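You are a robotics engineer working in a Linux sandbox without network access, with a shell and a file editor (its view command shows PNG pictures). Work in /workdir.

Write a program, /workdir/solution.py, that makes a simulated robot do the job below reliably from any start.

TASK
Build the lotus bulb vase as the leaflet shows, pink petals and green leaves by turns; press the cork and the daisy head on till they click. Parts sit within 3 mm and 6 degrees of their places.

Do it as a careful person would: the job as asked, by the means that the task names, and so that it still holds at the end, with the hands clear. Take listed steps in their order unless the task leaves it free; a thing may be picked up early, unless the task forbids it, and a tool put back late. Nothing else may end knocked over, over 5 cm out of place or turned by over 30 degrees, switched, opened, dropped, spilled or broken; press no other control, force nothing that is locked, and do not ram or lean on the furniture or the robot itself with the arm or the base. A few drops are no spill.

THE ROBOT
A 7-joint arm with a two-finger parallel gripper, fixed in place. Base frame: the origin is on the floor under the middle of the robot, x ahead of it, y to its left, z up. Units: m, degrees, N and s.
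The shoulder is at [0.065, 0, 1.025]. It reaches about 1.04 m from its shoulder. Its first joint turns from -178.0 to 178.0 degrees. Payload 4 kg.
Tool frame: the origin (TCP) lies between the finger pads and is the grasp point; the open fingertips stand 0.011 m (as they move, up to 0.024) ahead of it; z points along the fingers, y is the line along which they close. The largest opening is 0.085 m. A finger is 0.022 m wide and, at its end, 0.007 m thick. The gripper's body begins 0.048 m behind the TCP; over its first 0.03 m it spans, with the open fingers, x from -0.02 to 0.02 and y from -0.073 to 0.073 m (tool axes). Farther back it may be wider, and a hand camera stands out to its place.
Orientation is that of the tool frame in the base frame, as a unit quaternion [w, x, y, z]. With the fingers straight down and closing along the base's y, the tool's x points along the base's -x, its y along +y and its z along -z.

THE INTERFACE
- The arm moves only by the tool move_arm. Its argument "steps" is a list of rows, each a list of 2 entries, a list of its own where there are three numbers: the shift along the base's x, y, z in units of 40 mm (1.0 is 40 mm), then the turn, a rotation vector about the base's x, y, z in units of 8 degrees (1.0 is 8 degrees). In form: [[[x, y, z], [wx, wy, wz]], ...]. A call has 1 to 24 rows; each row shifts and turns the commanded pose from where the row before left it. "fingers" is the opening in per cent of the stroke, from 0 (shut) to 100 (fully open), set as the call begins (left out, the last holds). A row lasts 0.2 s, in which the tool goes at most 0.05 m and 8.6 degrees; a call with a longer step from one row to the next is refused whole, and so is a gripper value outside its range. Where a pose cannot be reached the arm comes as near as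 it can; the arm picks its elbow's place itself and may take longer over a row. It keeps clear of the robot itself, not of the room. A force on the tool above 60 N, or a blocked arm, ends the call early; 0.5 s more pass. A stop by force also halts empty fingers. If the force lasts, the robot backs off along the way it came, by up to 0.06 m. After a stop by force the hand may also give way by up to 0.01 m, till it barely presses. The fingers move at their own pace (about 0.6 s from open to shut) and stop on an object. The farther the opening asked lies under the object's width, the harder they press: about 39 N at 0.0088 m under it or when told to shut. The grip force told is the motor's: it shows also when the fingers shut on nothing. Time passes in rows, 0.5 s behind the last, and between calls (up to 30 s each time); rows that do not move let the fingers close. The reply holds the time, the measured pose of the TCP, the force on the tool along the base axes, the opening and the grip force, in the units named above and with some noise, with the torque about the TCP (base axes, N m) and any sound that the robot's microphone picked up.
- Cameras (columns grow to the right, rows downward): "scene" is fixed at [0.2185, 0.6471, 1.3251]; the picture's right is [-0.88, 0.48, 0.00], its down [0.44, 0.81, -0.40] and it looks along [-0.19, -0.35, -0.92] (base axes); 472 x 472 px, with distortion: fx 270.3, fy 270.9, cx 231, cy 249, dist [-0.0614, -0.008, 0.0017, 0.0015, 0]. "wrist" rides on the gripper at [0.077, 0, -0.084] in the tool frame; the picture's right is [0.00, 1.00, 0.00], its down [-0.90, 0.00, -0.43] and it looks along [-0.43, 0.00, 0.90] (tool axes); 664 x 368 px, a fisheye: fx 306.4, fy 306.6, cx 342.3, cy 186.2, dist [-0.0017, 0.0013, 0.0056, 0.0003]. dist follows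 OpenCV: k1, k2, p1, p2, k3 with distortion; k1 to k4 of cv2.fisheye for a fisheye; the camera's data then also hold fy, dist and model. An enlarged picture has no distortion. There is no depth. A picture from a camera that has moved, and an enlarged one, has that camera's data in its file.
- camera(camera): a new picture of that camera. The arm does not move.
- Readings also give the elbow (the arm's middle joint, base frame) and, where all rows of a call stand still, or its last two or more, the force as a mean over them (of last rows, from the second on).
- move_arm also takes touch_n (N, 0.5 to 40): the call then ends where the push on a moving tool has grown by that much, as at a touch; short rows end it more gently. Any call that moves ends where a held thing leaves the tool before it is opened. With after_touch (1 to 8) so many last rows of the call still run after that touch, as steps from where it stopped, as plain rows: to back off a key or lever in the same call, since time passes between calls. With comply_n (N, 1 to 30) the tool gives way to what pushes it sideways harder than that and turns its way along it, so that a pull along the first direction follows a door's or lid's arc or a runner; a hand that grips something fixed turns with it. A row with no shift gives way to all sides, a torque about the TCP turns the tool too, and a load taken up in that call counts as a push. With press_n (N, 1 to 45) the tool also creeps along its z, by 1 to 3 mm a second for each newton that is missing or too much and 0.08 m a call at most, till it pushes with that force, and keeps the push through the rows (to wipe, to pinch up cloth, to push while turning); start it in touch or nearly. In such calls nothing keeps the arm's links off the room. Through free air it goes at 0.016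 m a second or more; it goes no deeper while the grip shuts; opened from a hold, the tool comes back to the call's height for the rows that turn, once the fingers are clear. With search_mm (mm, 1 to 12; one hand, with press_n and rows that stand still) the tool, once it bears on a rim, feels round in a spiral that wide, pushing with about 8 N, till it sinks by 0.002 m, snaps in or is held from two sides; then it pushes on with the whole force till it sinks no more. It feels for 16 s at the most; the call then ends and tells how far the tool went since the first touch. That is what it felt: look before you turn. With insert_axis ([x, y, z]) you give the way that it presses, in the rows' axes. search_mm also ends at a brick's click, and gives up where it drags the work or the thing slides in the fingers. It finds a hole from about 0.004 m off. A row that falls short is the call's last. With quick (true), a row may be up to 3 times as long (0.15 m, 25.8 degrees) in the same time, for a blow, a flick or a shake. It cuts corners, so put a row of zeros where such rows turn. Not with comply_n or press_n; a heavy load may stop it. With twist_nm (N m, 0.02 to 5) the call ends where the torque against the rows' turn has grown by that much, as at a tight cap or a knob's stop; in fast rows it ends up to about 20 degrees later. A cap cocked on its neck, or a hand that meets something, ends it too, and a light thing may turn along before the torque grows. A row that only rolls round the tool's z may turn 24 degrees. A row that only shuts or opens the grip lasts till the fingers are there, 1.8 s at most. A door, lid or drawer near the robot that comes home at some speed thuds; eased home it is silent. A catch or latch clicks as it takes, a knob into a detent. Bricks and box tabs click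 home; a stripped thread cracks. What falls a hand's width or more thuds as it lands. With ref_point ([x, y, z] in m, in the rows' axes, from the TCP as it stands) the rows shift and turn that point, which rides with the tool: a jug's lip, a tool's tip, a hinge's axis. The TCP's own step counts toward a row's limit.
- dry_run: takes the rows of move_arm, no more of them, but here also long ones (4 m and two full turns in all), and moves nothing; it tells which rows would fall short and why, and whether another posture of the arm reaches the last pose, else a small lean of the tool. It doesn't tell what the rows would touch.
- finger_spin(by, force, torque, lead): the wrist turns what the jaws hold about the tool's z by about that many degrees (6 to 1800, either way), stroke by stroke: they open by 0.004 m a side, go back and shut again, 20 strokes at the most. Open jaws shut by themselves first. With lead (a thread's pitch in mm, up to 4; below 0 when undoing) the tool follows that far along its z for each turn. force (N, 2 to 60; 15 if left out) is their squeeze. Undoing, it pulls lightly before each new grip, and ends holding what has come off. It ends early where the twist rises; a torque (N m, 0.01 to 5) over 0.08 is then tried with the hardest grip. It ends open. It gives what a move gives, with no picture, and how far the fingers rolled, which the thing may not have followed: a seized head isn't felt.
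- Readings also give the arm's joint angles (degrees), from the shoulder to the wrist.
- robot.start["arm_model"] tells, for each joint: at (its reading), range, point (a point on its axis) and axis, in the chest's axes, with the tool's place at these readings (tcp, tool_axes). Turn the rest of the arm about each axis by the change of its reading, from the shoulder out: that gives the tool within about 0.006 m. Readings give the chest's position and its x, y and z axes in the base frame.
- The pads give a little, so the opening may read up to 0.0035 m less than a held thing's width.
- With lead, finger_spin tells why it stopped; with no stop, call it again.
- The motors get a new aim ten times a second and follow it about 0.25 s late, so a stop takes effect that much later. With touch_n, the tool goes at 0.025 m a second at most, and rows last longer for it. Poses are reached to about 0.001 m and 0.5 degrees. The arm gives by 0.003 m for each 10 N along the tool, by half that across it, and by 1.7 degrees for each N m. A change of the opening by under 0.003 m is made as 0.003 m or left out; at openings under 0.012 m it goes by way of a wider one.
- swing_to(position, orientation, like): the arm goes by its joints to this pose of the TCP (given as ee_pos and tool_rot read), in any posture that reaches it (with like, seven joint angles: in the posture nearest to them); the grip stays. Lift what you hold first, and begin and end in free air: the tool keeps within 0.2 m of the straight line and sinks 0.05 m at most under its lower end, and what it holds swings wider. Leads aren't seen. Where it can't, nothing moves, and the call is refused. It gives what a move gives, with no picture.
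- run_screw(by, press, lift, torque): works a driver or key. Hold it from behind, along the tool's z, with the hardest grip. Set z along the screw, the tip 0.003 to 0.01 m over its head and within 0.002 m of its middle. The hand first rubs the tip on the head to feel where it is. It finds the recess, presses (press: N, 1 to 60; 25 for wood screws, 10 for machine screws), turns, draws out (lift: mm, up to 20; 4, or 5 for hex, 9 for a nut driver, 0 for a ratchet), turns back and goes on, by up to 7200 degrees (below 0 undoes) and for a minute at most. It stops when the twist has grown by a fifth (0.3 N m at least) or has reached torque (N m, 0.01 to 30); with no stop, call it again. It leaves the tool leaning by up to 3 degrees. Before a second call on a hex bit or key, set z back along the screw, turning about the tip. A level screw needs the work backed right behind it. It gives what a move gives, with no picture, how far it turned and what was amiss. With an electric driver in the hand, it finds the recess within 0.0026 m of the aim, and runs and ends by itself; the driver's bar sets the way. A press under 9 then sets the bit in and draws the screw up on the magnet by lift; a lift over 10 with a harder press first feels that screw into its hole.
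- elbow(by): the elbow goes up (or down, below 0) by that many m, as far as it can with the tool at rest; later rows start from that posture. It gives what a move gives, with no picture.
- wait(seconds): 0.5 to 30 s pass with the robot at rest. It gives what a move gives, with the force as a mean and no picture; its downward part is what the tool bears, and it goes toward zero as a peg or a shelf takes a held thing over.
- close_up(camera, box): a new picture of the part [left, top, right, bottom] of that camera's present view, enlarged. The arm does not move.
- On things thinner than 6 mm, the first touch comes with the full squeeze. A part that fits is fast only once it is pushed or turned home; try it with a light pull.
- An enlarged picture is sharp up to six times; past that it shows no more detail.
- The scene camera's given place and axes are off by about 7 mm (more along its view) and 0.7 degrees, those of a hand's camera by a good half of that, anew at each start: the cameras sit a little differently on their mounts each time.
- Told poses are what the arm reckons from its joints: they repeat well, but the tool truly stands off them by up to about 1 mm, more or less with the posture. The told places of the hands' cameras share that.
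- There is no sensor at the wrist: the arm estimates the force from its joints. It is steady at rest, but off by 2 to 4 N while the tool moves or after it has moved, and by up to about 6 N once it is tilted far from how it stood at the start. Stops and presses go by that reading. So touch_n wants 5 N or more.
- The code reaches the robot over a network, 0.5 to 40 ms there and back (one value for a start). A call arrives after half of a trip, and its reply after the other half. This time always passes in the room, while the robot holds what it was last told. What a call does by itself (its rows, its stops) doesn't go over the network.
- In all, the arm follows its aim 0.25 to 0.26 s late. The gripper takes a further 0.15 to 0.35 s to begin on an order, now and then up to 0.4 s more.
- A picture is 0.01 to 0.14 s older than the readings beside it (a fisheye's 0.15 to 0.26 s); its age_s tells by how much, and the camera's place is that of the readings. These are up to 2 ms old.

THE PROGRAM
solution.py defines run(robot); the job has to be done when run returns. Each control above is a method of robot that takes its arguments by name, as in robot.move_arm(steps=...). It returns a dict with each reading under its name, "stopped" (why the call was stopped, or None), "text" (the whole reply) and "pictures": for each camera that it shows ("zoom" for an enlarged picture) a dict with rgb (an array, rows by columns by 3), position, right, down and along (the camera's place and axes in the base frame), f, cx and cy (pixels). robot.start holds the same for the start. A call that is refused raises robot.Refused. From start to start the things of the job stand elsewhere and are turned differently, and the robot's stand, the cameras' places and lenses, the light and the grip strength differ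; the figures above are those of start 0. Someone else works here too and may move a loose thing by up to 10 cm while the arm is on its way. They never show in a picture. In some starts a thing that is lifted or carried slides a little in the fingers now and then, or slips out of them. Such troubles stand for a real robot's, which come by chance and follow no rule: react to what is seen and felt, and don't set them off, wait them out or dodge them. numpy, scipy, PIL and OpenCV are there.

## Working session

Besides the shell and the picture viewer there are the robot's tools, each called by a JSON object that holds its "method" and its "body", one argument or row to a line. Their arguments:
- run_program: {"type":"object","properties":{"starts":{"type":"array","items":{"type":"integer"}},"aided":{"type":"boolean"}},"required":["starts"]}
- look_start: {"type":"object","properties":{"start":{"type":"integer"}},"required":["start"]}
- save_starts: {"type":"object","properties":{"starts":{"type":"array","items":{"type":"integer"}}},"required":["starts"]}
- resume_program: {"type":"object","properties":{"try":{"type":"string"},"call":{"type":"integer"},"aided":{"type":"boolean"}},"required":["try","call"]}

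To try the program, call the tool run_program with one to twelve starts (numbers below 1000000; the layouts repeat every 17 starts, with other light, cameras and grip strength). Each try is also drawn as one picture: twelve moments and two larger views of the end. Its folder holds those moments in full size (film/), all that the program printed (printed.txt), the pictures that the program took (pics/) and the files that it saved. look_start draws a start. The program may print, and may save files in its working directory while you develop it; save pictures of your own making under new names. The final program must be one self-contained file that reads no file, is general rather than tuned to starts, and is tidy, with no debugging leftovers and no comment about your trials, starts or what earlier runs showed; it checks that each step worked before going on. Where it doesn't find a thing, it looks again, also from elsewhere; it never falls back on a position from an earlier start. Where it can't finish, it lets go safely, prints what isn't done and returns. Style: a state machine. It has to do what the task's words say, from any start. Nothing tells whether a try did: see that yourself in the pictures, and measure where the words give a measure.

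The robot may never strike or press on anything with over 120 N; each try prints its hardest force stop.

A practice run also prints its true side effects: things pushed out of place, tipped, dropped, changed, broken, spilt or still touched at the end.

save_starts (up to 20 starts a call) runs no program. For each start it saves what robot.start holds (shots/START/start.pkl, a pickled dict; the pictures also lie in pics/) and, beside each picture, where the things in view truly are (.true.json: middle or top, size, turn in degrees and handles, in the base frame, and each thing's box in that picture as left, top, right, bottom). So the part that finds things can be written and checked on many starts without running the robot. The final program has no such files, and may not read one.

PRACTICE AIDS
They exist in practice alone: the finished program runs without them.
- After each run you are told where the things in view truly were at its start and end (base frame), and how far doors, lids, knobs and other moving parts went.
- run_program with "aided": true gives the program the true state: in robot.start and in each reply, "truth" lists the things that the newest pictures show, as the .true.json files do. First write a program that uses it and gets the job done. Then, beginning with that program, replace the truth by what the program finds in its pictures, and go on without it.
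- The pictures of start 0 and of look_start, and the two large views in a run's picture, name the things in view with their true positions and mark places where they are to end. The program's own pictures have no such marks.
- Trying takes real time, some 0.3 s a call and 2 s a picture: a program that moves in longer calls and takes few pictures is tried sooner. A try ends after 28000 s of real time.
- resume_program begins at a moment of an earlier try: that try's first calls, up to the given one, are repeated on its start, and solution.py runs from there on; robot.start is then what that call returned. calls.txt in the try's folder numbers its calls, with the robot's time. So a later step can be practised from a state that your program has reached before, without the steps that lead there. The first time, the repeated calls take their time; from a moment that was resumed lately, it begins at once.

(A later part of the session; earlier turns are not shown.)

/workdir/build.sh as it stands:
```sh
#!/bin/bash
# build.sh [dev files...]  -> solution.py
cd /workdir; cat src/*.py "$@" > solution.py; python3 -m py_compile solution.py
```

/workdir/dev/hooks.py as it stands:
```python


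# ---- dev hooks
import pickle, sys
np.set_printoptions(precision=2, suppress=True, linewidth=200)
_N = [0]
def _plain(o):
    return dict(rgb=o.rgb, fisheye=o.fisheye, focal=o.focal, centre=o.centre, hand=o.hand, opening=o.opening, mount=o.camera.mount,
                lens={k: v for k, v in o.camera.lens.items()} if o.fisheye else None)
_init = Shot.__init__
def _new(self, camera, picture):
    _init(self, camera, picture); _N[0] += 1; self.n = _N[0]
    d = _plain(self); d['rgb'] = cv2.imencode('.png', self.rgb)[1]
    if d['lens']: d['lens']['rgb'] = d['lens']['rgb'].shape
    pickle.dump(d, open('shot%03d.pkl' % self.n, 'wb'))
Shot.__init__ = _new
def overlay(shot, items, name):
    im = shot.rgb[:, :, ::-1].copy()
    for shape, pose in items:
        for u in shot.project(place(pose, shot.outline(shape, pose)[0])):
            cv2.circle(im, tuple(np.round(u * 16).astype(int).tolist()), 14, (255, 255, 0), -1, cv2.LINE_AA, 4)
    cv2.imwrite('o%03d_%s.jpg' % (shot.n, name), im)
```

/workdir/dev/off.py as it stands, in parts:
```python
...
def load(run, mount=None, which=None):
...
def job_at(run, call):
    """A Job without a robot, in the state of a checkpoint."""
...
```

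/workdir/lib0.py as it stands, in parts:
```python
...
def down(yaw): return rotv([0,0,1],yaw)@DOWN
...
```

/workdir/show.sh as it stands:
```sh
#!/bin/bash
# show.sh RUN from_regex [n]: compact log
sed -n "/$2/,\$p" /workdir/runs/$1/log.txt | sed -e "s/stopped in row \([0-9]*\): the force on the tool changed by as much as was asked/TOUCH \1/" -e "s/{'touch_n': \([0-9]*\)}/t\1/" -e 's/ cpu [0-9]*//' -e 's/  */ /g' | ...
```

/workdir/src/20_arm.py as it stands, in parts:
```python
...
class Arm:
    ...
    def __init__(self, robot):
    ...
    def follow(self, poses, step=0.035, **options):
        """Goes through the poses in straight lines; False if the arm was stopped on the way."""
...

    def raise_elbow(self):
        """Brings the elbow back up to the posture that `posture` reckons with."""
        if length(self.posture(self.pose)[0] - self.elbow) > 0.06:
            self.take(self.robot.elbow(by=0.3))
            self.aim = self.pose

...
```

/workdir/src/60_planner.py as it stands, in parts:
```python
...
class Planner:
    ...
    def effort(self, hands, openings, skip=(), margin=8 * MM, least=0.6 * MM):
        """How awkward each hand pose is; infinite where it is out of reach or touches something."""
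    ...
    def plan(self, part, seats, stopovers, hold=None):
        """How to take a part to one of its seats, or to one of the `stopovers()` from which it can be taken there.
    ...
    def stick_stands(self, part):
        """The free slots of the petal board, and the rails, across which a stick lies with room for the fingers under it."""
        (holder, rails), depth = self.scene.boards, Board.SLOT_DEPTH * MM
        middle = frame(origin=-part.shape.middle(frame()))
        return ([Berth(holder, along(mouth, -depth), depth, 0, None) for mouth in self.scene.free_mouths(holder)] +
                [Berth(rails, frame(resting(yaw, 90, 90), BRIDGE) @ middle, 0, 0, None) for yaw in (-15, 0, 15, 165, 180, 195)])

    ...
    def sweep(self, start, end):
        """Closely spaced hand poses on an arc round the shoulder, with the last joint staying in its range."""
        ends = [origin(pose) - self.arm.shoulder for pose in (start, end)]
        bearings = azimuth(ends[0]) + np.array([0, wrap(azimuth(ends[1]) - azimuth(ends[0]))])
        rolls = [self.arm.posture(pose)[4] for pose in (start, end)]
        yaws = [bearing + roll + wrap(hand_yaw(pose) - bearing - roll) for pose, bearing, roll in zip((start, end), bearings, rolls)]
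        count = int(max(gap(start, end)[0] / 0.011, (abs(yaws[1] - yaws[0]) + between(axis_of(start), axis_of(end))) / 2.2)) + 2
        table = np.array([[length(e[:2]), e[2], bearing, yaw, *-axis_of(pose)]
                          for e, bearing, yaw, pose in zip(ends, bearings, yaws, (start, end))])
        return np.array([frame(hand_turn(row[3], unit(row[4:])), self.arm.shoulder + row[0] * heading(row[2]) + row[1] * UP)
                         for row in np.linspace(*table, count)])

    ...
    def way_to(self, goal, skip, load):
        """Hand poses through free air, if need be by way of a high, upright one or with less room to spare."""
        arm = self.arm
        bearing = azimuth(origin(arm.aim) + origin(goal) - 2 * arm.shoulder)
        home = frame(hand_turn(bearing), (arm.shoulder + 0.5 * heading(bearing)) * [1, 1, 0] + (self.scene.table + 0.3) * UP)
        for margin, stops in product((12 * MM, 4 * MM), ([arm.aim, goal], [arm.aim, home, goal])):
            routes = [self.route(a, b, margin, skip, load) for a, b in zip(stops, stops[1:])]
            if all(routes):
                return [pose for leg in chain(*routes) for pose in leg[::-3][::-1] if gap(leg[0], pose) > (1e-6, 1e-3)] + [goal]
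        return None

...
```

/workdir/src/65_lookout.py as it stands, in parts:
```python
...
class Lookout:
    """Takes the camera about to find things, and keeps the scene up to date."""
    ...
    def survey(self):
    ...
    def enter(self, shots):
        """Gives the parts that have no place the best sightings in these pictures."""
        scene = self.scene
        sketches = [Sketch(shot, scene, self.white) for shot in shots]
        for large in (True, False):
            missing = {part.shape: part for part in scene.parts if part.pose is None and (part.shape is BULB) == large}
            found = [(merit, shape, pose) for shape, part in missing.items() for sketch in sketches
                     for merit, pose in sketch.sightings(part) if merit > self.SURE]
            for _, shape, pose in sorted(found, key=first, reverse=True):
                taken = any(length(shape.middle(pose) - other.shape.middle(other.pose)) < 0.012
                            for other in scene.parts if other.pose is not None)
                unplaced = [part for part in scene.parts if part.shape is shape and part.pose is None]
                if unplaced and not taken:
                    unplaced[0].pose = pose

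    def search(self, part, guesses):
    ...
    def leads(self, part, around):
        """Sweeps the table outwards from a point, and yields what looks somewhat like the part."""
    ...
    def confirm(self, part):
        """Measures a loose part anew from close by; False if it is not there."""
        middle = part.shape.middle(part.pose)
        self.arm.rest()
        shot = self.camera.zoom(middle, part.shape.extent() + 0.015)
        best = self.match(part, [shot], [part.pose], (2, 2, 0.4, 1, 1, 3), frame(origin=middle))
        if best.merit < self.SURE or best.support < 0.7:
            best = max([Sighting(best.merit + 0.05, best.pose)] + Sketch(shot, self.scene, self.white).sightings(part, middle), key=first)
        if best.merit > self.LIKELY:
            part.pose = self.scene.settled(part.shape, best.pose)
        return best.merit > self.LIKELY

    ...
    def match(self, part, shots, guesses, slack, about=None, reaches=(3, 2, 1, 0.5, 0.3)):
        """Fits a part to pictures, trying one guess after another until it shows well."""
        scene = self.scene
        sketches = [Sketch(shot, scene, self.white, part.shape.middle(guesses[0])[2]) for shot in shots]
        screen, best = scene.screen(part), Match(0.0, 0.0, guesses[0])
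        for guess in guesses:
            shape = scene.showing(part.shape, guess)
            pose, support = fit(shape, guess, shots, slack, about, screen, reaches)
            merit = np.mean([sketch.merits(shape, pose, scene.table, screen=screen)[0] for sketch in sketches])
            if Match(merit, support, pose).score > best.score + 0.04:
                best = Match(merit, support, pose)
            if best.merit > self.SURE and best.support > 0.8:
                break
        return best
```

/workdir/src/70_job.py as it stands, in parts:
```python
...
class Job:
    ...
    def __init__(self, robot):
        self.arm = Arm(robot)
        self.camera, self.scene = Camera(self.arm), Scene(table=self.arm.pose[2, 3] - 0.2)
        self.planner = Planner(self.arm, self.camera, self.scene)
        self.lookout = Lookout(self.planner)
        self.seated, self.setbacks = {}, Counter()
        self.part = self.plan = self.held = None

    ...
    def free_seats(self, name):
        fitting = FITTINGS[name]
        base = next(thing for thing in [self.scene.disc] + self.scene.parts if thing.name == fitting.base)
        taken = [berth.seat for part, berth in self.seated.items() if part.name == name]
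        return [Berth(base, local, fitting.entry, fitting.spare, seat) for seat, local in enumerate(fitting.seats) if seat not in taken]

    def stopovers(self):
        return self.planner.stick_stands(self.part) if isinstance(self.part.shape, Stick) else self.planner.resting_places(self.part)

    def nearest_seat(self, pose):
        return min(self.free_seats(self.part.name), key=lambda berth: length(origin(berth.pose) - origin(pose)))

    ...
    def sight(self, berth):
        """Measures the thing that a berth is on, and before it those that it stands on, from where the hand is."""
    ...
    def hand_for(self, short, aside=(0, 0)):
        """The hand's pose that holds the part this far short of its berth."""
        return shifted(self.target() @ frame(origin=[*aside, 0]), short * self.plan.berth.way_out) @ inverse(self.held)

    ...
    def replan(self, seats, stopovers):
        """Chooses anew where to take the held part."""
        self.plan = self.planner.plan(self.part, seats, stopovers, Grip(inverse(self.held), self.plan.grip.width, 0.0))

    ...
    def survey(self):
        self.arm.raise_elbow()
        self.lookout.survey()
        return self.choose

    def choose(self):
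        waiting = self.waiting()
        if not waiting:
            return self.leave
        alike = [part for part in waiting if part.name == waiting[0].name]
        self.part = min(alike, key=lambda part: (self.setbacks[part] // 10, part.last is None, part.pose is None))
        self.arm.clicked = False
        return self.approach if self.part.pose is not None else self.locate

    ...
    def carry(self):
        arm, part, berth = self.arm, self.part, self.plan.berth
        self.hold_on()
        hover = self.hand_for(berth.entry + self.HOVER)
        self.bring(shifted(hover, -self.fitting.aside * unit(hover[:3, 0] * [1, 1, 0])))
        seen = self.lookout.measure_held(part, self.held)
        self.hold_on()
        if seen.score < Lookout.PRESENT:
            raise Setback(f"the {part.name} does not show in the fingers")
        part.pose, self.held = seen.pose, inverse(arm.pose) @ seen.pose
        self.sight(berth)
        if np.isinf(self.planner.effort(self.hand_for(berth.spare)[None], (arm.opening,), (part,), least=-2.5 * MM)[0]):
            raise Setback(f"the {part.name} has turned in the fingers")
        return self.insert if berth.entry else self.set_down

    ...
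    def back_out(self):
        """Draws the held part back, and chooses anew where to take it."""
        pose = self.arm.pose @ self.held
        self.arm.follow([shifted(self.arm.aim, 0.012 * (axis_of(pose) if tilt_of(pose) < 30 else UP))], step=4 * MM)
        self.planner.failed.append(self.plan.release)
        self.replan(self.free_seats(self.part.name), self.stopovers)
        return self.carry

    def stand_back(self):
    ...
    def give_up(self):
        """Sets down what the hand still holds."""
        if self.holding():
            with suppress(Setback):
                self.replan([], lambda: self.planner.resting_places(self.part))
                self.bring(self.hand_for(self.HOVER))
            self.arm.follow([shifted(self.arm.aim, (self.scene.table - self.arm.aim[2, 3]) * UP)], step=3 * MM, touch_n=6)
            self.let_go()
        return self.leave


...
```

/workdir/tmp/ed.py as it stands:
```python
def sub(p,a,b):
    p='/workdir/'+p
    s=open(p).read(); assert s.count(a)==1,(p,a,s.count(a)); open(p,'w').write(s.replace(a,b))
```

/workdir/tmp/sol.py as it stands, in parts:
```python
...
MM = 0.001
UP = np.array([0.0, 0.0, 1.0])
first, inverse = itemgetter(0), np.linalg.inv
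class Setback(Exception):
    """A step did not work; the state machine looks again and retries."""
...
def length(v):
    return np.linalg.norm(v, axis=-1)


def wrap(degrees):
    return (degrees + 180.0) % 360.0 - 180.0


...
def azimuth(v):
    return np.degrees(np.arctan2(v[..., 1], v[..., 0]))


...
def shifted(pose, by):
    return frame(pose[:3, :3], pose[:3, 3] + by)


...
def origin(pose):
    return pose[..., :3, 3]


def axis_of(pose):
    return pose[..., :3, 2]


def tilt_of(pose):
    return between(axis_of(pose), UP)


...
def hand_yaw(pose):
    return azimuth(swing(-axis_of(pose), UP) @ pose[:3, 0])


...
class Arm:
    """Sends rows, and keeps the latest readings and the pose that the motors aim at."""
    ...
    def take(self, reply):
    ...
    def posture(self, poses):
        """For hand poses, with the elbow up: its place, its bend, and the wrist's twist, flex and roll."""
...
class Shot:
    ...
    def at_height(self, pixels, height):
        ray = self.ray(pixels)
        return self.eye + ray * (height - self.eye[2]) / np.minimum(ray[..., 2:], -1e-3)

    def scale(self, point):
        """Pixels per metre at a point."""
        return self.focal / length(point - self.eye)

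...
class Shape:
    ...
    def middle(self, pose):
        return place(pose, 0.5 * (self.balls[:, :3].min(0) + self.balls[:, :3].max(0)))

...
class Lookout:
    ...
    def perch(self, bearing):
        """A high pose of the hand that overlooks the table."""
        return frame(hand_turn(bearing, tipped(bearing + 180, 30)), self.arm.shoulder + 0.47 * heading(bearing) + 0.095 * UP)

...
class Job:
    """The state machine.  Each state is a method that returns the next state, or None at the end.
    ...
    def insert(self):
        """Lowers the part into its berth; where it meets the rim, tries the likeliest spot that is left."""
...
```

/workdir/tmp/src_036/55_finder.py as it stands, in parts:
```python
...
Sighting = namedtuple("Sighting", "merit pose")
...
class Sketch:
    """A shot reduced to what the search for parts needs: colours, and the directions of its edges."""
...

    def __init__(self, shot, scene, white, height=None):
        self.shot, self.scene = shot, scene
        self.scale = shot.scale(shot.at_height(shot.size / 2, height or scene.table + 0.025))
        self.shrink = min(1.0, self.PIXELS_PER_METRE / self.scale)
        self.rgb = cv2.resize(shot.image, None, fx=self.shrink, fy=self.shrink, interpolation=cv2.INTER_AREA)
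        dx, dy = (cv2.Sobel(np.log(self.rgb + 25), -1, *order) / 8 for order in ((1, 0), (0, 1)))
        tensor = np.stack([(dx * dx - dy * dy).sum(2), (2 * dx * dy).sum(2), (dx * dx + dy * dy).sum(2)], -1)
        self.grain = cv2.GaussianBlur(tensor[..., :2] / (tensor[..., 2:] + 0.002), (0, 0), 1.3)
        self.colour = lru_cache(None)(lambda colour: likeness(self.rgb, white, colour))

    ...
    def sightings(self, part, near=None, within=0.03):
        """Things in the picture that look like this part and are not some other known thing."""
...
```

View /workdir/tmp/m.png

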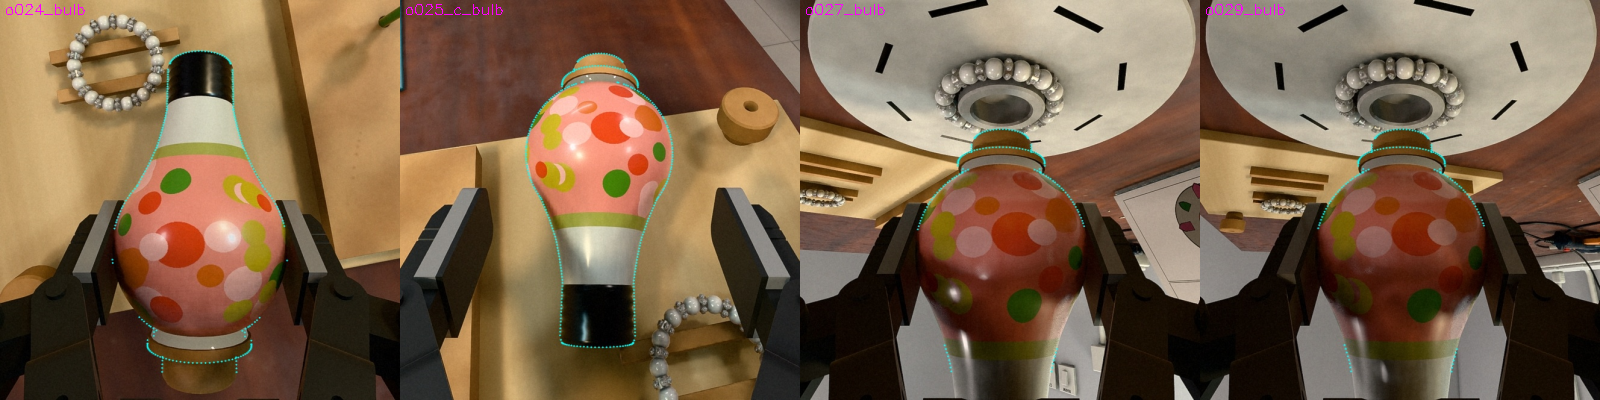

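{"method": "save_starts", "body": {
  "starts": [54]
}}

```text
shots/54: start.pkl, pics/000_scene.true.json, pics/000_wrist.true.json
```

```bash
cd /workdir && python3 - <<'E'
import sys; sys.path.insert(0,'dev')
from off import *
import glob
for f in sorted(glob.glob('shots/*/start.pkl'), key=lambda f:int(f.split('/')[1])):
    class R: pass
    r=R(); r.start=pickle.load(open(f,'rb')); a=Arm(r)
    p=a.posture(a.pose)
    print(f.split('/')[1], a.joints, 'bearing %.0f'%azimuth(origin(a.pose)-a.shoulder), 'yaw %.0f'%hand_yaw(a.pose), 'roll %.0f'%p[4], 'elbow miss %.3f'%length(p[0]-a.elbow), np.round(origin(a.pose),2))
E
./show.sh 037_start57 'APPROACH daisy' 24
```

```text
0 [93.6 20.8 -0.4 85.8  0.2 73.4 86. ] bearing 94 yaw 180 roll 86 elbow miss 0.007 [0.03 0.45 1.02]
1 [ 54.5  15.1   1.   81.9  -0.3  83.  126.5] bearing 54 yaw 180 roll 126 elbow miss 0.004 [0.31 0.34 1.08]
2 [ 66.5   4.8  -0.4  90.    0.   85.2 112.8] bearing 67 yaw 180 roll 113 elbow miss 0.006 [0.2  0.32 1.11]
3 [ 65.4  17.1  -0.9  83.9   0.2  79.  113.8] bearing 66 yaw -180 roll 114 elbow miss 0.007 [0.23 0.4  1.06]
4 [ 59.3   4.   -0.2  91.3   0.   84.7 120.6] bearing 60 yaw -180 roll 120 elbow miss 0.006 [0.23 0.3  1.11]
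5 [ 25.2  26.3 -15.2  70.6   6.7  83.8 140.4] bearing 34 yaw 180 roll 146 elbow miss 0.035 [0.47 0.28 1.06]
6 [  45.2   36.8   89.8   94.6  -36.9   86.2 -132.4] bearing -7 yaw -180 roll -172 elbow miss 0.217 [ 0.47 -0.05  1.02]
7 [ 65.4  17.4   0.3  86.2  -0.1  76.4 115. ] bearing 65 yaw -180 roll 115 elbow miss 0.005 [0.24 0.39 1.04]
8 [86.3 20.9 -1.6 81.8  0.6 77.3 92.1] bearing 88 yaw 180 roll 92 elbow miss 0.009 [0.08 0.46 1.04]
9 [-43.6  24.6 -82.8  86.7  24.3  90.  141.5] bearing 12 yaw -180 roll 168 elbow miss 0.152 [0.42 0.08 1.1 ]
10 [-35.2  23.2 -63.6  86.7  20.8  83.  150.9] bearing 8 yaw -180 roll 172 elbow miss 0.121 [0.46 0.06 1.07]
11 [ 34.4  23.9  -7.9  78.8   3.3  77.5 137.7] bearing 40 yaw 180 roll 140 elbow miss 0.021 [0.43 0.3  1.03]
12 [ 52.4  15.8   0.5  87.7  -0.1  76.4 128.3] bearing 52 yaw -180 roll 128 elbow miss 0.005 [0.32 0.33 1.05]
13 [ 59.   17.4  -1.3  89.2   0.4  73.4 119.7] bearing 60 yaw 180 roll 120 elbow miss 0.008 [0.27 0.37 1.03]
14 [ 69.3  17.   -1.3  78.2   0.3  84.7 109.6] bearing 70 yaw -180 roll 110 elbow miss 0.008 [0.21 0.41 1.09]
15 [-35.3  26.  -64.1  93.   24.   76.2 147.6] bearing 8 yaw 180 roll 172 elbow miss 0.135 [0.46 0.06 1.02]
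16 [-32.8  22.9 -65.5  80.6  20.7  89.5 148.9] bearing 11 yaw 180 roll 169 elbow miss 0.119 [0.45 0.07 1.1 ]
17 [-30.2  24.5 -67.3  84.7  22.6  85.6 143.1] bearing 14 yaw 180 roll 166 elbow miss 0.131 [0.45 0.1  1.08]
18 [86.9 19.6  1.6 79.5 -0.5 80.9 94.6] bearing 86 yaw 180 roll 94 elbow miss 0.003 [0.09 0.45 1.06]
19 [ 61.2  17.6  -0.6  88.7   0.3  73.8 118.1] bearing 62 yaw 180 roll 118 elbow miss 0.007 [0.26 0.38 1.03]
34 [-27.2  28.7 -51.7  88.5  23.2  74.1 152.4] bearing 6 yaw 180 roll 174 elbow miss 0.119 [0.5  0.05 1.  ]
35 [-30.7  22.2 -68.9  81.3  20.7  90.4 143.4] bearing 16 yaw 180 roll 164 elbow miss 0.121 [0.44 0.11 1.11]
36 [93.2 22.7 -1.4 85.5  0.4 71.9 85.4] bearing 94 yaw 180 roll 86 elbow miss 0.008 [0.02 0.46 1.01]
54 [128.6 -41.7  87.7  85.9  41.9  94.6 142.5] bearing -2 yaw -180 roll -178 elbow miss 0.231 [ 0.49 -0.01  1.06]

APPROACH daisy #585
RECOVER daisy #585 there is no way to move the daisy
DRAG daisy #585
 #586 3 {'fingers': 0.0} z985.8 F [-0.1, -0.2, -2.8] w0.0 25.6 | | 
 #588 14 t5 z810.8 F [0.8, -1.5, -1.2] w0.0 26.4 | TOUCH 13 | 
 #590 9 t12 z807.9 F [0.1, -1.9, -1.0] w0.0 25.7 | | 
STAND_BACK daisy #591
LOCATE daisy #594
 study daisy True 0.84/0.65 [728. 195. 771.] axis az 100 tilt 0.3 x tilt 90.1 sunk 0.2 from [718. 219. 775.] shots [127, 128, 129]
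 study daisy True 0.84/0.58 [727.8 195.2 771.5] axis az -115 tilt 0.8 x tilt 89.3 sunk -0.2 from [728. 195. 771.] shots [130, 131, 132]
CHOOSE daisy #614
APPROACH daisy #614
 plan w17 cost 0.00 lean 0->2 roll 23->37 final ('stem', 0) [ 0. 0. 36.] pitch 0 open 31
 confirm daisy True 0.82/0.76 [727.8 195.1 771.2] tilt 0.0 moved [ 0. -0.2 0. ] shot 133
GRASP daisy #618
 #620 5 t7 z798.7 F [-0.9, -0.5, 0.4] w30.9 0.1 | | 
 #621 2 t7 z796.5 F [-0.1, -0.9, 0.6] w30.9 0.1 | | 
 #622 3 {'fingers': 9.411764705882353} z796.5 F [0.1, -1.0, 0.6] w16.8 24.4 | | 
CARRY daisy #623
 measure daisy 0.70/0.67 [ 0.3 -0.32 -0.03] mm [-0.3 -0.3 0.1] deg shot 135
 measure bulb 0.69/0.71 [0.19 0.01 0.11] mm [-0. 0. 0.] deg shot 137
 measure cork 0.61/0.92 [-0.02 0.07 -0.1 ] mm [ 0. -0. -0.] deg shot 138
 measure stem 0.79/0.78 [-0.03 0.02 -0.01] mm [-0.1 0. 0. ] deg shot 139
```

```bash
cd /workdir && cat > dev/t_swing.py <<'E'

def run(robot):
    job = Job(robot); arm = job.arm
    print(arm.joints, np.round(origin(arm.pose), 3))
    bearing = azimuth(origin(arm.pose) - arm.shoulder)
    for b in (bearing, 45):
        goal = job.lookout.perch(b)
        x, y, z, w = Rotation.from_matrix(goal[:3, :3]).as_quat()
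        try:
            r = robot.swing_to(position=origin(goal).tolist(), orientation=[w, x, y, z], like=[b, 10, 0, 85, 0, 55, 0])
            arm.take(r); print(arm.joints, np.round(origin(arm.pose), 3), r['time'], r['text'][-300:])
        except robot.Refused as e:
            print('refused', e)
E
./build.sh dev/t_swing.py
```

```text
(no output)
```

{"method": "run_program", "body": {
  "starts": [54],
  "aided": true
}}

```text
start 54: the program ran to its end; ended at 10 s after 2 calls; force stops 0; side effects: none; picture: runs/039_start54/film.png
truly, at the start (base frame, m): slotted lotus disc middle [0.547, 0.317, 0.774], turned -41.0 degrees; pink craft stick petal middle [0.273, 0.476, 0.812], turned 41.0 degrees; green craft stick leaf middle [0.337, 0.402, 0.801], turned 41.0 degrees; pink craft stick petal middle [0.366, 0.491, 0.812], turned 41.0 degrees; green craft stick leaf middle [0.305, 0.44, 0.801], turned 41.0 degrees; pink craft stick petal middle [0.371, 0.363, 0.812], turned 41.0 degrees; green craft stick leaf middle [0.332, 0.53, 0.801], turned 41.0 degrees; pink craft stick petal middle [0.432, 0.415, 0.812], turned 41.0 degrees; green craft stick leaf middle [0.398, 0.455, 0.801], turned 41.0 degrees; large pearl ring middle [0.587, 0.11, 0.779], turned -46.0 degrees; dabbed bulb middle [0.688, 0.251, 0.823], turned -145.0 degrees; small pearl ring middle [0.636, 0.06, 0.778], turned -46.0 degrees; flower stem middle [0.725, 0.14, 0.807], turned -46.0 degrees; cork middle [0.646, -0.047, 0.779], turned -32.0 degrees; daisy head middle [0.747, 0.016, 0.779], turned -40.0 degrees; trimmings board middle [0.664, 0.095, 0.77], turned -46.0 degrees
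truly, at the end (base frame, m): slotted lotus disc middle [0.547, 0.317, 0.774], turned -41.0 degrees; pink craft stick petal middle [0.273, 0.476, 0.812], turned 41.0 degrees; green craft stick leaf middle [0.337, 0.402, 0.801], turned 41.0 degrees; pink craft stick petal middle [0.366, 0.491, 0.812], turned 41.0 degrees; green craft stick leaf middle [0.305, 0.44, 0.801], turned 41.0 degrees; pink craft stick petal middle [0.371, 0.363, 0.812], turned 41.0 degrees; green craft stick leaf middle [0.332, 0.53, 0.801], turned 41.0 degrees; pink craft stick petal middle [0.432, 0.415, 0.812], turned 41.0 degrees; green craft stick leaf middle [0.398, 0.455, 0.801], turned 41.0 degrees; large pearl ring middle [0.587, 0.11, 0.779], turned -46.0 degrees; dabbed bulb middle [0.688, 0.251, 0.823], turned -145.0 degrees; small pearl ring middle [0.636, 0.06, 0.778], turned -46.0 degrees; flower stem middle [0.725, 0.14, 0.807], turned -46.0 degrees; cork middle [0.646, -0.047, 0.779], turned -32.0 degrees; daisy head middle [0.747, 0.016, 0.779], turned -40.0 degrees; petal board middle [0.351, 0.447, 0.769], turned -49.0 degrees
[128.6 -41.7  87.7  85.9  41.9  94.6 142.5] [ 0.486 -0.013  1.063]
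[  4.9   0.7   7.  100.   -0.4  49.3   0.3] [ 0.53  -0.014  1.119] 7.9 , 0.966, -0.016, 0.259]
ft_force: [0.2, -0.2, 0.3]
torque: [0.01, 0.07, 0.18]
grip_width: 0.0853
grasp_force: 0.1
joint angles: [4.9, 0.7, 7.0, 100.0, -0.4, 49.3, 0.3]
elbow: [0.066, -0.005, 1.446]
chest position: [-0.0, 0.0001, 1.0245]
chest axes: [[1.0, 0.0, 0.0], [0.0, 1.0, 0.0], [0.0, 0.0, 1.0]]
[ 28.5   1.5 -17.2  99.2   1.2  49.5  -1. ] [0.391 0.334 1.119] 9.8  0.239]
ft_force: [-0.6, -0.2, -1.8]
torque: [0.31, -0.27, -0.15]
grip_width: 0.0853
grasp_force: 0.0
joint angles: [28.5, 1.5, -17.2, 99.2, 1.2, 49.5, -1.0]
elbow: [0.0708, -0.0007, 1.4451]
chest position: [-0.0, 0.0001, 1.0245]
chest axes: [[1.0, 0.0001, 0.0], [-0.0001, 1.0, 0.0], [0.0, 0.0, 1.0]]
```

```bash
cd /workdir && cat > tmp/e1.py <<'E'
import sys; sys.path.insert(0,'tmp')
from ed import sub
sub('src/55_finder.py','''    def __init__(self, shot, scene, white, height=None):
        self.shot, self.scene = shot, scene
        self.scale = shot.scale(shot.at_height(shot.size / 2, height or scene.table + 0.025))
''','''    def __init__(self, shot, scene, white, middle=None):
        self.shot, self.scene = shot, scene
        self.scale = shot.scale(shot.at_height(shot.size / 2, scene.table + 0.025) if middle is None else middle)
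''')
sub('src/65_lookout.py','part.shape.middle(guesses[0])[2]) for shot in shots]','part.shape.middle(guesses[0])) for shot in shots]')
sub('src/65_lookout.py','''            best = max([Sighting(best.merit + 0.05, best.pose)] + Sketch(shot, self.scene, self.white).sightings(part, middle), key=first)
''','''            others = Sketch(shot, self.scene, self.white, middle).sightings(part, middle)
            best = max([Sighting(best.merit + 0.05, best.pose)] + others, key=first)
''')
sub('src/20_arm.py','''    def raise_elbow(self):''','''    def unfold(self, pose):
        """Swings through free air to a pose, and into the posture that `posture` reckons with."""
        x, y, z, w = Rotation.from_matrix(pose[:3, :3]).as_quat()
        like = [float(azimuth(origin(pose) - self.shoulder)), 10, 0, 90, 0, 50, 0]
        with suppress(self.robot.Refused):
            self.take(self.robot.swing_to(position=origin(pose).tolist(), orientation=[w, x, y, z], like=like))
            self.aim = self.pose

    def raise_elbow(self):''')
sub('src/20_arm.py','"""Brings the elbow back up to the posture that `posture` reckons with."""','"""Brings the elbow back up where it has strayed."""')
sub('src/70_job.py','''        self.arm.raise_elbow()
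        self.lookout.survey()
''','''        arm = self.arm
        arm.unfold(self.lookout.perch(azimuth(origin(arm.pose) - arm.shoulder)))
        arm.raise_elbow()
        self.lookout.survey()
''')
sub('src/60_planner.py','''        rolls = [self.arm.posture(pose)[4] for pose in (start, end)]
''','''        rolls = [self.arm.posture(pose)[4] for pose in (start, end)]
        rolls = [roll if abs(roll) < 172 else self.arm.joints[6] + wrap(roll - self.arm.joints[6]) for roll in rolls]
''')
sub('src/65_lookout.py','''        """Gives the parts that have no place the best sightings in these pictures."""''','''        """Gives the parts the best sightings in these pictures as their places, and doubtful ones as leads."""''')
sub('src/65_lookout.py','''                     for merit, pose in sketch.sightings(part) if merit > self.SURE]
            for _, shape, pose in sorted(found, key=first, reverse=True):
                taken = any(length(shape.middle(pose) - other.shape.middle(other.pose)) < 0.012
                            for other in scene.parts if other.pose is not None)
                unplaced = [part for part in scene.parts if part.shape is shape and part.pose is None]
                if unplaced and not taken:
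                    unplaced[0].pose = pose
''','''                     for merit, pose in sketch.sightings(part) if merit > self.FAINT]
            for merit, shape, pose in sorted(found, key=first, reverse=True):
                taken = any(length(shape.middle(pose) - other.shape.middle(other.pose)) < 0.012
                            for other in scene.parts if other.pose is not None)
                unplaced = [part for part in scene.parts if part.shape is shape and part.pose is None and part.last is None]
                if unplaced and not taken:
                    unplaced[0].pose, unplaced[0].last = (pose, None) if merit > self.SURE else (None, pose)
''')
sub('src/70_job.py','''        if seen.score < Lookout.PRESENT:
            raise Setback(f"the {part.name} does not show in the fingers")
        part.pose, self.held = seen.pose, inverse(arm.pose) @ seen.pose
        self.sight(berth)
        if np.isinf(self.planner.effort(self.hand_for(berth.spare)[None], (arm.opening,), (part,), least=-2.5 * MM)[0]):
            raise Setback(f"the {part.name} has turned in the fingers")
''','''        if seen.score > Lookout.PRESENT:
            part.pose, self.held = seen.pose, inverse(arm.pose) @ seen.pose
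        elif berth.entry:
            raise Setback(f"the {part.name} does not show in the fingers")
        self.sight(berth)
        if np.isinf(self.planner.effort(self.hand_for(berth.spare)[None], (arm.opening,), (part,), least=-2.5 * MM)[0]):
            raise Setback(f"the {part.name} has turned in the fingers")
''')
sub('src/70_job.py','''        """Draws the held part back, and chooses anew where to take it."""
        pose = self.arm.pose @ self.held
        self.arm.follow([shifted(self.arm.aim, 0.012 * (axis_of(pose) if tilt_of(pose) < 30 else UP))], step=4 * MM)
        self.planner.failed.append(self.plan.release)
        self.replan(self.free_seats(self.part.name), self.stopovers)
        return self.carry
''','''        """Draws the held part back, and chooses anew where to take it; at the third time, to where it can be laid down."""
        pose = self.arm.pose @ self.held
        self.arm.follow([shifted(self.arm.aim, 0.012 * (axis_of(pose) if tilt_of(pose) < 30 else UP))], step=4 * MM)
        self.planner.failed.append(self.plan.release)
        self.back_outs += 1
        if self.back_outs < 3:
            self.replan(self.free_seats(self.part.name), self.stopovers)
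        else:
            self.replan([], self.lay_downs if self.back_outs < 5 else self.resting_places)
        return self.carry
''')
sub('src/70_job.py','''    def nearest_seat(self, pose):''','''    def lay_downs(self):
        return [berth for berth in self.stopovers() if not berth.entry]

    def resting_places(self):
        return self.planner.resting_places(self.part)

    def nearest_seat(self, pose):''')
sub('src/70_job.py','''        return self.planner.stick_stands(self.part) if isinstance(self.part.shape, Stick) else self.planner.resting_places(self.part)
''','''        return self.planner.stick_stands(self.part) if isinstance(self.part.shape, Stick) else self.resting_places()
''')
sub('src/70_job.py','self.replan([], lambda: self.planner.resting_places(self.part))','self.replan([], self.resting_places)')
sub('src/70_job.py','''        arm.clicked = False
        way = axis_of''','''        arm.clicked, self.back_outs = False, 0
        way = axis_of''')
sub('src/70_job.py','self.seated, self.setbacks = {}, Counter()','self.seated, self.setbacks, self.back_outs = {}, Counter(), 0')
E
python3 tmp/e1.py && cat > tmp/t1.py <<'E'
import sys; sys.path.insert(0,'dev')
from off import *
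run='runs/037_start53'; job=job_at(run,100); S=load(run,which=[26,27,28,29]); part=job.scene.parts[1]
for n in (27,29):
    name,held,got=pickle.load(open(run+'/held%03d.pkl'%n,'rb')); s=S[n]; s.echoes=[S[n-1].image]
    print(job.lookout.match(part,[s],[s.hand@held],(2,.4,.15,1,3,3),s.hand)[:2])
E
python3 tmp/t1.py
```

```text
(np.float64(0.6726526384689043), np.float64(0.6289308176100629))
(np.float64(0.5973820239812748), np.float64(0.5949367088607594))
```

```bash
cd /workdir && ./build.sh dev/hooks.py dev/log.py
```

```text
(no output)
```

{"method": "run_program", "body": {
  "starts": [52,70,71,55,58,59]
}}

```text
start 52: the program ran to its end; ended at 1677 s after 947 calls; force stops 0; side effects: none; picture: runs/040_start52/film.png
truly, at the start (base frame, m): slotted lotus disc middle [0.377, 0.407, 0.774], turned -42.0 degrees; pink craft stick petal middle [0.093, 0.596, 0.812], turned 38.0 degrees; green craft stick leaf middle [0.154, 0.519, 0.801], turned 38.0 degrees; pink craft stick petal middle [0.187, 0.606, 0.812], turned 38.0 degrees; green craft stick leaf middle [0.123, 0.558, 0.801], turned 38.0 degrees; pink craft stick petal middle [0.186, 0.478, 0.812], turned 38.0 degrees; green craft stick leaf middle [0.155, 0.647, 0.801], turned 38.0 degrees; pink craft stick petal middle [0.249, 0.528, 0.812], turned 38.0 degrees; green craft stick leaf middle [0.216, 0.568, 0.801], turned 38.0 degrees; large pearl ring middle [0.421, 0.232, 0.779], turned -47.0 degrees; dabbed bulb middle [0.501, 0.3, 0.825], turned -47.0 degrees; small pearl ring middle [0.469, 0.181, 0.778], turned -47.0 degrees; flower stem middle [0.56, 0.26, 0.807], turned -47.0 degrees; cork middle [0.598, 0.361, 0.771], turned 75.0 degrees; daisy head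 middle [0.546, 0.157, 0.779], turned -47.0 degrees; trimmings board middle [0.498, 0.216, 0.77], turned -47.0 degrees
truly, at the end (base frame, m): slotted lotus disc middle [0.376, 0.406, 0.774], turned -42.0 degrees; pink craft stick petal middle [0.419, 0.453, 0.807], turned -42.0 degrees; green craft stick leaf middle [0.373, 0.465, 0.797], turned 3.0 degrees; pink craft stick petal middle [0.423, 0.364, 0.807], turned 48.0 degrees; green craft stick leaf middle [0.318, 0.404, 0.797], turned 93.0 degrees; pink craft stick petal middle [0.33, 0.449, 0.807], turned 48.0 degrees; green craft stick leaf middle [0.38, 0.348, 0.797], turned 3.0 degrees; pink craft stick petal middle [0.335, 0.359, 0.807], turned 138.0 degrees; green craft stick leaf middle [0.435, 0.41, 0.797], turned -87.0 degrees; dabbed bulb middle [0.376, 0.407, 0.833], turned -22.0 degrees; small pearl ring middle [0.376, 0.407, 0.857], turned -38.0 degrees; flower stem middle [0.377, 0.408, 0.921], turned -21.0 degrees; cork middle [0.376, 0.407, 0.889], turned -94.0 degrees; daisy head middle [0.379, 0.409, 0.963], turned -26.0 degrees; trimmings board middle [0.498, 0.215, 0.77], turned -47.0 degrees; lotus leaflet middle [0.491, 0.681, 0.893], turned -52.0 degrees
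382 Setback: the petal does not go in
511 Setback: the petal does not go in
732 Setback: the leaf does not go in
The vase is built.
calls 947 shots 121 cpu 85

start 70: the program ran to its end; ended at 1005 s after 561 calls; force stops 0; side effects: none; picture: runs/040_start70/film.png
truly, at the start (base frame, m): slotted lotus disc middle [0.451, 0.411, 0.774], turned -43.0 degrees; pink craft stick petal middle [0.179, 0.602, 0.812], turned 51.0 degrees; green craft stick leaf middle [0.255, 0.54, 0.801], turned 51.0 degrees; pink craft stick petal middle [0.268, 0.633, 0.812], turned 51.0 degrees; green craft stick leaf middle [0.216, 0.572, 0.801], turned 51.0 degrees; pink craft stick petal middle [0.296, 0.508, 0.812], turned 51.0 degrees; green craft stick leaf middle [0.228, 0.665, 0.801], turned 51.0 degrees; pink craft stick petal middle [0.346, 0.57, 0.812], turned 51.0 degrees; large pearl ring middle [0.532, 0.261, 0.779], turned -49.0 degrees; dabbed bulb middle [0.762, 0.429, 0.786], turned 136.0 degrees; small pearl ring middle [0.578, 0.208, 0.778], turned -49.0 degrees; flower stem middle [0.672, 0.283, 0.807], turned -49.0 degrees; cork middle [0.601, 0.101, 0.779], turned 177.0 degrees; daisy head middle [0.429, 0.237, 0.771], turned -7.0 degrees; petal board middle [0.261, 0.587, 0.769], turned -39.0 degrees
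truly, at the end (base frame, m): slotted lotus disc middle [0.451, 0.411, 0.774], turned -43.0 degrees; pink craft stick petal middle [0.179, 0.602, 0.812], turned 51.0 degrees; green craft stick leaf middle [0.255, 0.54, 0.801], turned 51.0 degrees; pink craft stick petal middle [0.556, 0.327, 0.769], turned -116.0 degrees; green craft stick leaf middle [0.217, 0.572, 0.801], turned 51.0 degrees; pink craft stick petal middle [0.296, 0.508, 0.812], turned 51.0 degrees; green craft stick leaf middle [0.228, 0.665, 0.801], turned 51.0 degrees; pink craft stick petal middle [0.346, 0.57, 0.812], turned 51.0 degrees; green craft stick leaf middle [0.306, 0.602, 0.801], turned 51.0 degrees; large pearl ring middle [0.451, 0.411, 0.784], turned -36.0 degrees; dabbed bulb middle [0.451, 0.411, 0.833], turned 43.0 degrees; small pearl ring middle [0.451, 0.411, 0.857], turned -9.0 degrees; flower stem middle [0.672, 0.283, 0.807], turned -49.0 degrees; cork middle [0.451, 0.411, 0.889], turned -146.0 degrees; daisy head middle [0.429, 0.237, 0.771], turned -7.0 degrees; trimmings board middle [0.609, 0.241, 0.77], turned -49.0 degrees
325 Setback: the petal does not go in
427 Setback: the petal does not go in
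543 Setback: the petal does not go in
544 Setback: there is no way to move the petal
545 Setback: there is no way to move the petal
546 Setback: there is no way to move the petal
547 Setback: there is no way to move the petal
548 Setback: there is no way to move the petal
549 Setback: there is no way to move the petal
550 Setback: there is no way to move the petal
551 Setback: there is no way to move the petal
552 Setback: there is no way to move the petal
553 Setback: there is no way to move the petal
Not done: petal, petal, petal, petal, leaf, leaf, leaf, leaf, stem, daisy.
calls 561 shots 56 cpu 57

start 71: the program ran to its end; ended at 2080 s after 1208 calls; force stops 0; side effects: none; picture: runs/040_start71/film.png
truly, at the start (base frame, m): slotted lotus disc middle [0.547, 0.317, 0.774], turned -41.0 degrees; pink craft stick petal middle [0.273, 0.476, 0.812], turned 41.0 degrees; green craft stick leaf middle [0.337, 0.402, 0.801], turned 41.0 degrees; pink craft stick petal middle [0.366, 0.491, 0.812], turned 41.0 degrees; green craft stick leaf middle [0.305, 0.44, 0.801], turned 41.0 degrees; pink craft stick petal middle [0.371, 0.363, 0.812], turned 41.0 degrees; green craft stick leaf middle [0.332, 0.53, 0.801], turned 41.0 degrees; pink craft stick petal middle [0.432, 0.415, 0.812], turned 41.0 degrees; green craft stick leaf middle [0.398, 0.455, 0.801], turned 41.0 degrees; large pearl ring middle [0.587, 0.11, 0.779], turned -46.0 degrees; dabbed bulb middle [0.688, 0.251, 0.823], turned -145.0 degrees; small pearl ring middle [0.636, 0.06, 0.778], turned -46.0 degrees; flower stem middle [0.725, 0.14, 0.807], turned -46.0 degrees; cork middle [0.646, -0.047, 0.779], turned -32.0 degrees; daisy head middle [0.747, 0.016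, 0.779], turned -40.0 degrees; trimmings board middle [0.664, 0.095, 0.77], turned -46.0 degrees
truly, at the end (base frame, m): slotted lotus disc middle [0.546, 0.315, 0.774], turned -41.0 degrees; pink craft stick petal middle [0.587, 0.363, 0.807], turned -41.0 degrees; green craft stick leaf middle [0.542, 0.374, 0.797], turned 4.0 degrees; pink craft stick petal middle [0.594, 0.274, 0.807], turned 49.0 degrees; green craft stick leaf middle [0.488, 0.311, 0.797], turned -86.0 degrees; pink craft stick petal middle [0.498, 0.356, 0.807], turned 49.0 degrees; green craft stick leaf middle [0.604, 0.32, 0.797], turned -86.0 degrees; pink craft stick petal middle [0.505, 0.268, 0.807], turned -41.0 degrees; green craft stick leaf middle [0.551, 0.257, 0.797], turned -176.0 degrees; large pearl ring middle [0.547, 0.315, 0.784], turned -4.0 degrees; dabbed bulb middle [0.546, 0.315, 0.833], turned -135.0 degrees; small pearl ring middle [0.546, 0.315, 0.857], turned -21.0 degrees; flower stem middle [0.546, 0.315, 0.921], turned -35.0 degrees; cork middle [0.546, 0.315, 0.889], turned -108.0 degrees; daisy head middle [0.546, 0.315, 0.963], turned -53.0 degrees; petal board middle [0.351, 0.447, 0.769], turned -49.0 degrees
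truly, parts that move: tweezers arm turns from 0 (shut) to 4 (open) degrees: -0 at the start, -0 to -0 on the way, -0 at the end; turntable plate turns from 0 (shut) to 360 (open) degrees: -0 at the start, -0 to -0 on the way, -0 at the end
148 Setback: the hand did not get where it should (stopped in row 8: the held thing left the tool; the commanded pose is now the measured one)
200 Setback: the fingers missed the cork
442 Setback: the cork is nowhere to be seen
473 Setback: the cork looks different each time
782 Setback: the cork is nowhere to be seen
The vase is built.
calls 1208 shots 298 cpu 257

start 55: the program ran to its end; ended at 1270 s after 737 calls; force stops 0; side effects: none; picture: runs/040_start55/film.png
truly, at the start (base frame, m): slotted lotus disc middle [0.42, 0.47, 0.774], turned -47.0 degrees; pink craft stick petal middle [0.155, 0.682, 0.812], turned 34.0 degrees; green craft stick leaf middle [0.21, 0.601, 0.801], turned 34.0 degrees; pink craft stick petal middle [0.25, 0.686, 0.812], turned 34.0 degrees; green craft stick leaf middle [0.182, 0.642, 0.801], turned 34.0 degrees; pink craft stick petal middle [0.239, 0.558, 0.812], turned 34.0 degrees; green craft stick leaf middle [0.22, 0.729, 0.801], turned 34.0 degrees; pink craft stick petal middle [0.306, 0.603, 0.812], turned 34.0 degrees; green craft stick leaf middle [0.277, 0.646, 0.801], turned 34.0 degrees; large pearl ring middle [0.479, 0.307, 0.779], turned -48.0 degrees; dabbed bulb middle [0.56, 0.374, 0.825], turned -48.0 degrees; small pearl ring middle [0.526, 0.255, 0.778], turned -48.0 degrees; flower stem middle [0.618, 0.332, 0.807], turned -48.0 degrees; cork middle [0.553, 0.141, 0.779], turned -14.0 degrees; daisy head middle [0.718, 0.334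, 0.771], turned -32.0 degrees; trimmings board middle [0.556, 0.289, 0.77], turned -48.0 degrees
truly, at the end (base frame, m): slotted lotus disc middle [0.421, 0.47, 0.774], turned -47.0 degrees; pink craft stick petal middle [0.464, 0.424, 0.807], turned 43.0 degrees; green craft stick leaf middle [0.423, 0.528, 0.797], turned -2.0 degrees; pink craft stick petal middle [0.375, 0.426, 0.807], turned 133.0 degrees; green craft stick leaf middle [0.362, 0.472, 0.797], turned 88.0 degrees; pink craft stick petal middle [0.377, 0.515, 0.807], turned 43.0 degrees; green craft stick leaf middle [0.419, 0.411, 0.797], turned -2.0 degrees; pink craft stick petal middle [0.466, 0.513, 0.807], turned -47.0 degrees; green craft stick leaf middle [0.479, 0.468, 0.797], turned 88.0 degrees; dabbed bulb middle [0.42, 0.47, 0.833], turned -24.0 degrees; small pearl ring middle [0.42, 0.47, 0.857], turned 33.0 degrees; flower stem middle [0.421, 0.47, 0.921], turned -24.0 degrees; cork middle [0.42, 0.47, 0.889], turned 35.0 degrees; daisy head middle [0.421, 0.47, 0.963], turned 89.0 degrees; trimmings board middle [0.556, 0.289, 0.77], turned -48.0 degrees
667 Setback: there is no way to move the daisy
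The vase is built.
calls 737 shots 116 cpu 69

start 58: the program ran to its end; ended at 1248 s after 718 calls; force stops 0; side effects: none; picture: runs/040_start58/film.png
truly, at the start (base frame, m): slotted lotus disc middle [0.592, 0.353, 0.774], turned -142.0 degrees; pink craft stick petal middle [0.307, 0.535, 0.812], turned 48.0 degrees; green craft stick leaf middle [0.38, 0.469, 0.801], turned 48.0 degrees; pink craft stick petal middle [0.397, 0.561, 0.812], turned 48.0 degrees; green craft stick leaf middle [0.342, 0.503, 0.801], turned 48.0 degrees; pink craft stick petal middle [0.418, 0.434, 0.812], turned 48.0 degrees; green craft stick leaf middle [0.359, 0.596, 0.801], turned 48.0 degrees; pink craft stick petal middle [0.472, 0.494, 0.812], turned 48.0 degrees; green craft stick leaf middle [0.433, 0.529, 0.801], turned 48.0 degrees; large pearl ring middle [0.636, 0.163, 0.779], turned -45.0 degrees; dabbed bulb middle [0.83, 0.324, 0.786], turned -49.0 degrees; small pearl ring middle [0.686, 0.113, 0.778], turned -45.0 degrees; flower stem middle [0.774, 0.194, 0.807], turned -45.0 degrees; cork middle [0.703, -0.023, 0.779], turned -144.0 degrees; daisy head middle [0.576, 0.112, 0.779], turned 94.0 degrees; petal board middle [0.388, 0.516, 0.769], turned -42.0 degrees
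truly, at the end (base frame, m): slotted lotus disc middle [0.596, 0.352, 0.774], turned -142.0 degrees; pink craft stick petal middle [0.646, 0.391, 0.807], turned -52.0 degrees; green craft stick leaf middle [0.538, 0.359, 0.797], turned 83.0 degrees; pink craft stick petal middle [0.635, 0.303, 0.807], turned 38.0 degrees; green craft stick leaf middle [0.603, 0.41, 0.797], turned -7.0 degrees; pink craft stick petal middle [0.558, 0.402, 0.807], turned 38.0 degrees; green craft stick leaf middle [0.704, 0.339, 0.761], turned 79.0 degrees; pink craft stick petal middle [0.547, 0.314, 0.807], turned 128.0 degrees; green craft stick leaf middle [0.589, 0.294, 0.797], turned 173.0 degrees; large pearl ring middle [0.596, 0.353, 0.784], turned -15.0 degrees; dabbed bulb middle [0.596, 0.353, 0.833], turned 71.0 degrees; small pearl ring middle [0.596, 0.353, 0.857], turned 55.0 degrees; flower stem middle [0.774, 0.194, 0.807], turned -45.0 degrees; cork middle [0.596, 0.353, 0.889], turned 129.0 degrees; daisy head middle [0.576, 0.112, 0.779], turned 94.0 degrees; petal board middle [0.388, 0.516, 0.769], turned -42.0 degrees
70 Setback: there is no way to move the bulb
553 Setback: the leaf does not sit as it should
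687 Setback: the leaf does not go in
693 Setback: the leaf does not show in the fingers
699 Setback: the leaf does not show in the fingers
700 Setback: there is no way to move the leaf
701 Setback: there is no way to move the leaf
702 Setback: there is no way to move the leaf
703 Setback: there is no way to move the leaf
704 Setback: there is no way to move the leaf
705 Setback: there is no way to move the leaf
706 Setback: there is no way to move the leaf
707 Setback: there is no way to move the leaf
708 Setback: there is no way to move the leaf
709 Setback: there is no way to move the leaf
Not done: leaf, stem, daisy.
calls 718 shots 107 cpu 87

start 59: the program ran to its end; ended at 1228 s after 712 calls; force stops 0; side effects: none; picture: runs/040_start59/film.png
truly, at the start (base frame, m): slotted lotus disc middle [0.431, 0.393, 0.774], turned -44.0 degrees; pink craft stick petal middle [0.197, 0.572, 0.812], turned 43.0 degrees; green craft stick leaf middle [0.263, 0.499, 0.801], turned 43.0 degrees; pink craft stick petal middle [0.289, 0.589, 0.812], turned 43.0 degrees; green craft stick leaf middle [0.229, 0.536, 0.801], turned 43.0 degrees; pink craft stick petal middle [0.298, 0.461, 0.812], turned 43.0 degrees; green craft stick leaf middle [0.254, 0.627, 0.801], turned 43.0 degrees; pink craft stick petal middle [0.357, 0.515, 0.812], turned 43.0 degrees; green craft stick leaf middle [0.322, 0.554, 0.801], turned 43.0 degrees; large pearl ring middle [0.489, 0.228, 0.779], turned -45.0 degrees; dabbed bulb middle [0.74, 0.368, 0.787], turned -18.0 degrees; small pearl ring middle [0.539, 0.179, 0.778], turned -45.0 degrees; flower stem middle [0.628, 0.26, 0.807], turned -45.0 degrees; cork middle [0.719, 0.179, 0.772], turned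 -6.0 degrees; daisy head middle [0.437, 0.168, 0.779], turned 61.0 degrees; petal board middle [0.276, 0.545, 0.769], turned -47.0 degrees
truly, at the end (base frame, m): slotted lotus disc middle [0.431, 0.393, 0.774], turned -44.0 degrees; pink craft stick petal middle [0.387, 0.347, 0.807], turned 136.0 degrees; green craft stick leaf middle [0.489, 0.394, 0.797], turned -89.0 degrees; pink craft stick petal middle [0.475, 0.438, 0.807], turned 136.0 degrees; green craft stick leaf middle [0.43, 0.451, 0.797], turned 1.0 degrees; pink craft stick petal middle [0.476, 0.349, 0.807], turned 46.0 degrees; green craft stick leaf middle [0.373, 0.391, 0.797], turned -89.0 degrees; pink craft stick petal middle [0.386, 0.437, 0.807], turned 46.0 degrees; green craft stick leaf middle [0.432, 0.334, 0.797], turned -179.0 degrees; large pearl ring middle [0.431, 0.393, 0.784], turned -21.0 degrees; dabbed bulb middle [0.431, 0.392, 0.833], turned 43.0 degrees; small pearl ring middle [0.431, 0.392, 0.857], turned -85.0 degrees; flower stem middle [0.431, 0.392, 0.921], turned -27.0 degrees; cork middle [0.431, 0.392, 0.889], turned 158.0 degrees; daisy head middle [0.431, 0.392, 0.963], turned 75.0 degrees; trimmings board middle [0.567, 0.214, 0.77], turned -45.0 degrees
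truly, parts that move: tweezers arm turns from 0 (shut) to 4 (open) degrees: -0 at the start, -0 to -0 on the way, -0 at the end
289 Setback: the hand did not get where it should (stopped in row 9: the held thing left the tool; the commanded pose is now the measured one)
322 Setback: the hand did not get where it should (stopped in row 5: the held thing left the tool; the commanded pose is now the measured one)
418 Setback: the petal does not sit as it should
The vase is built.
calls 712 shots 133 cpu 103
```

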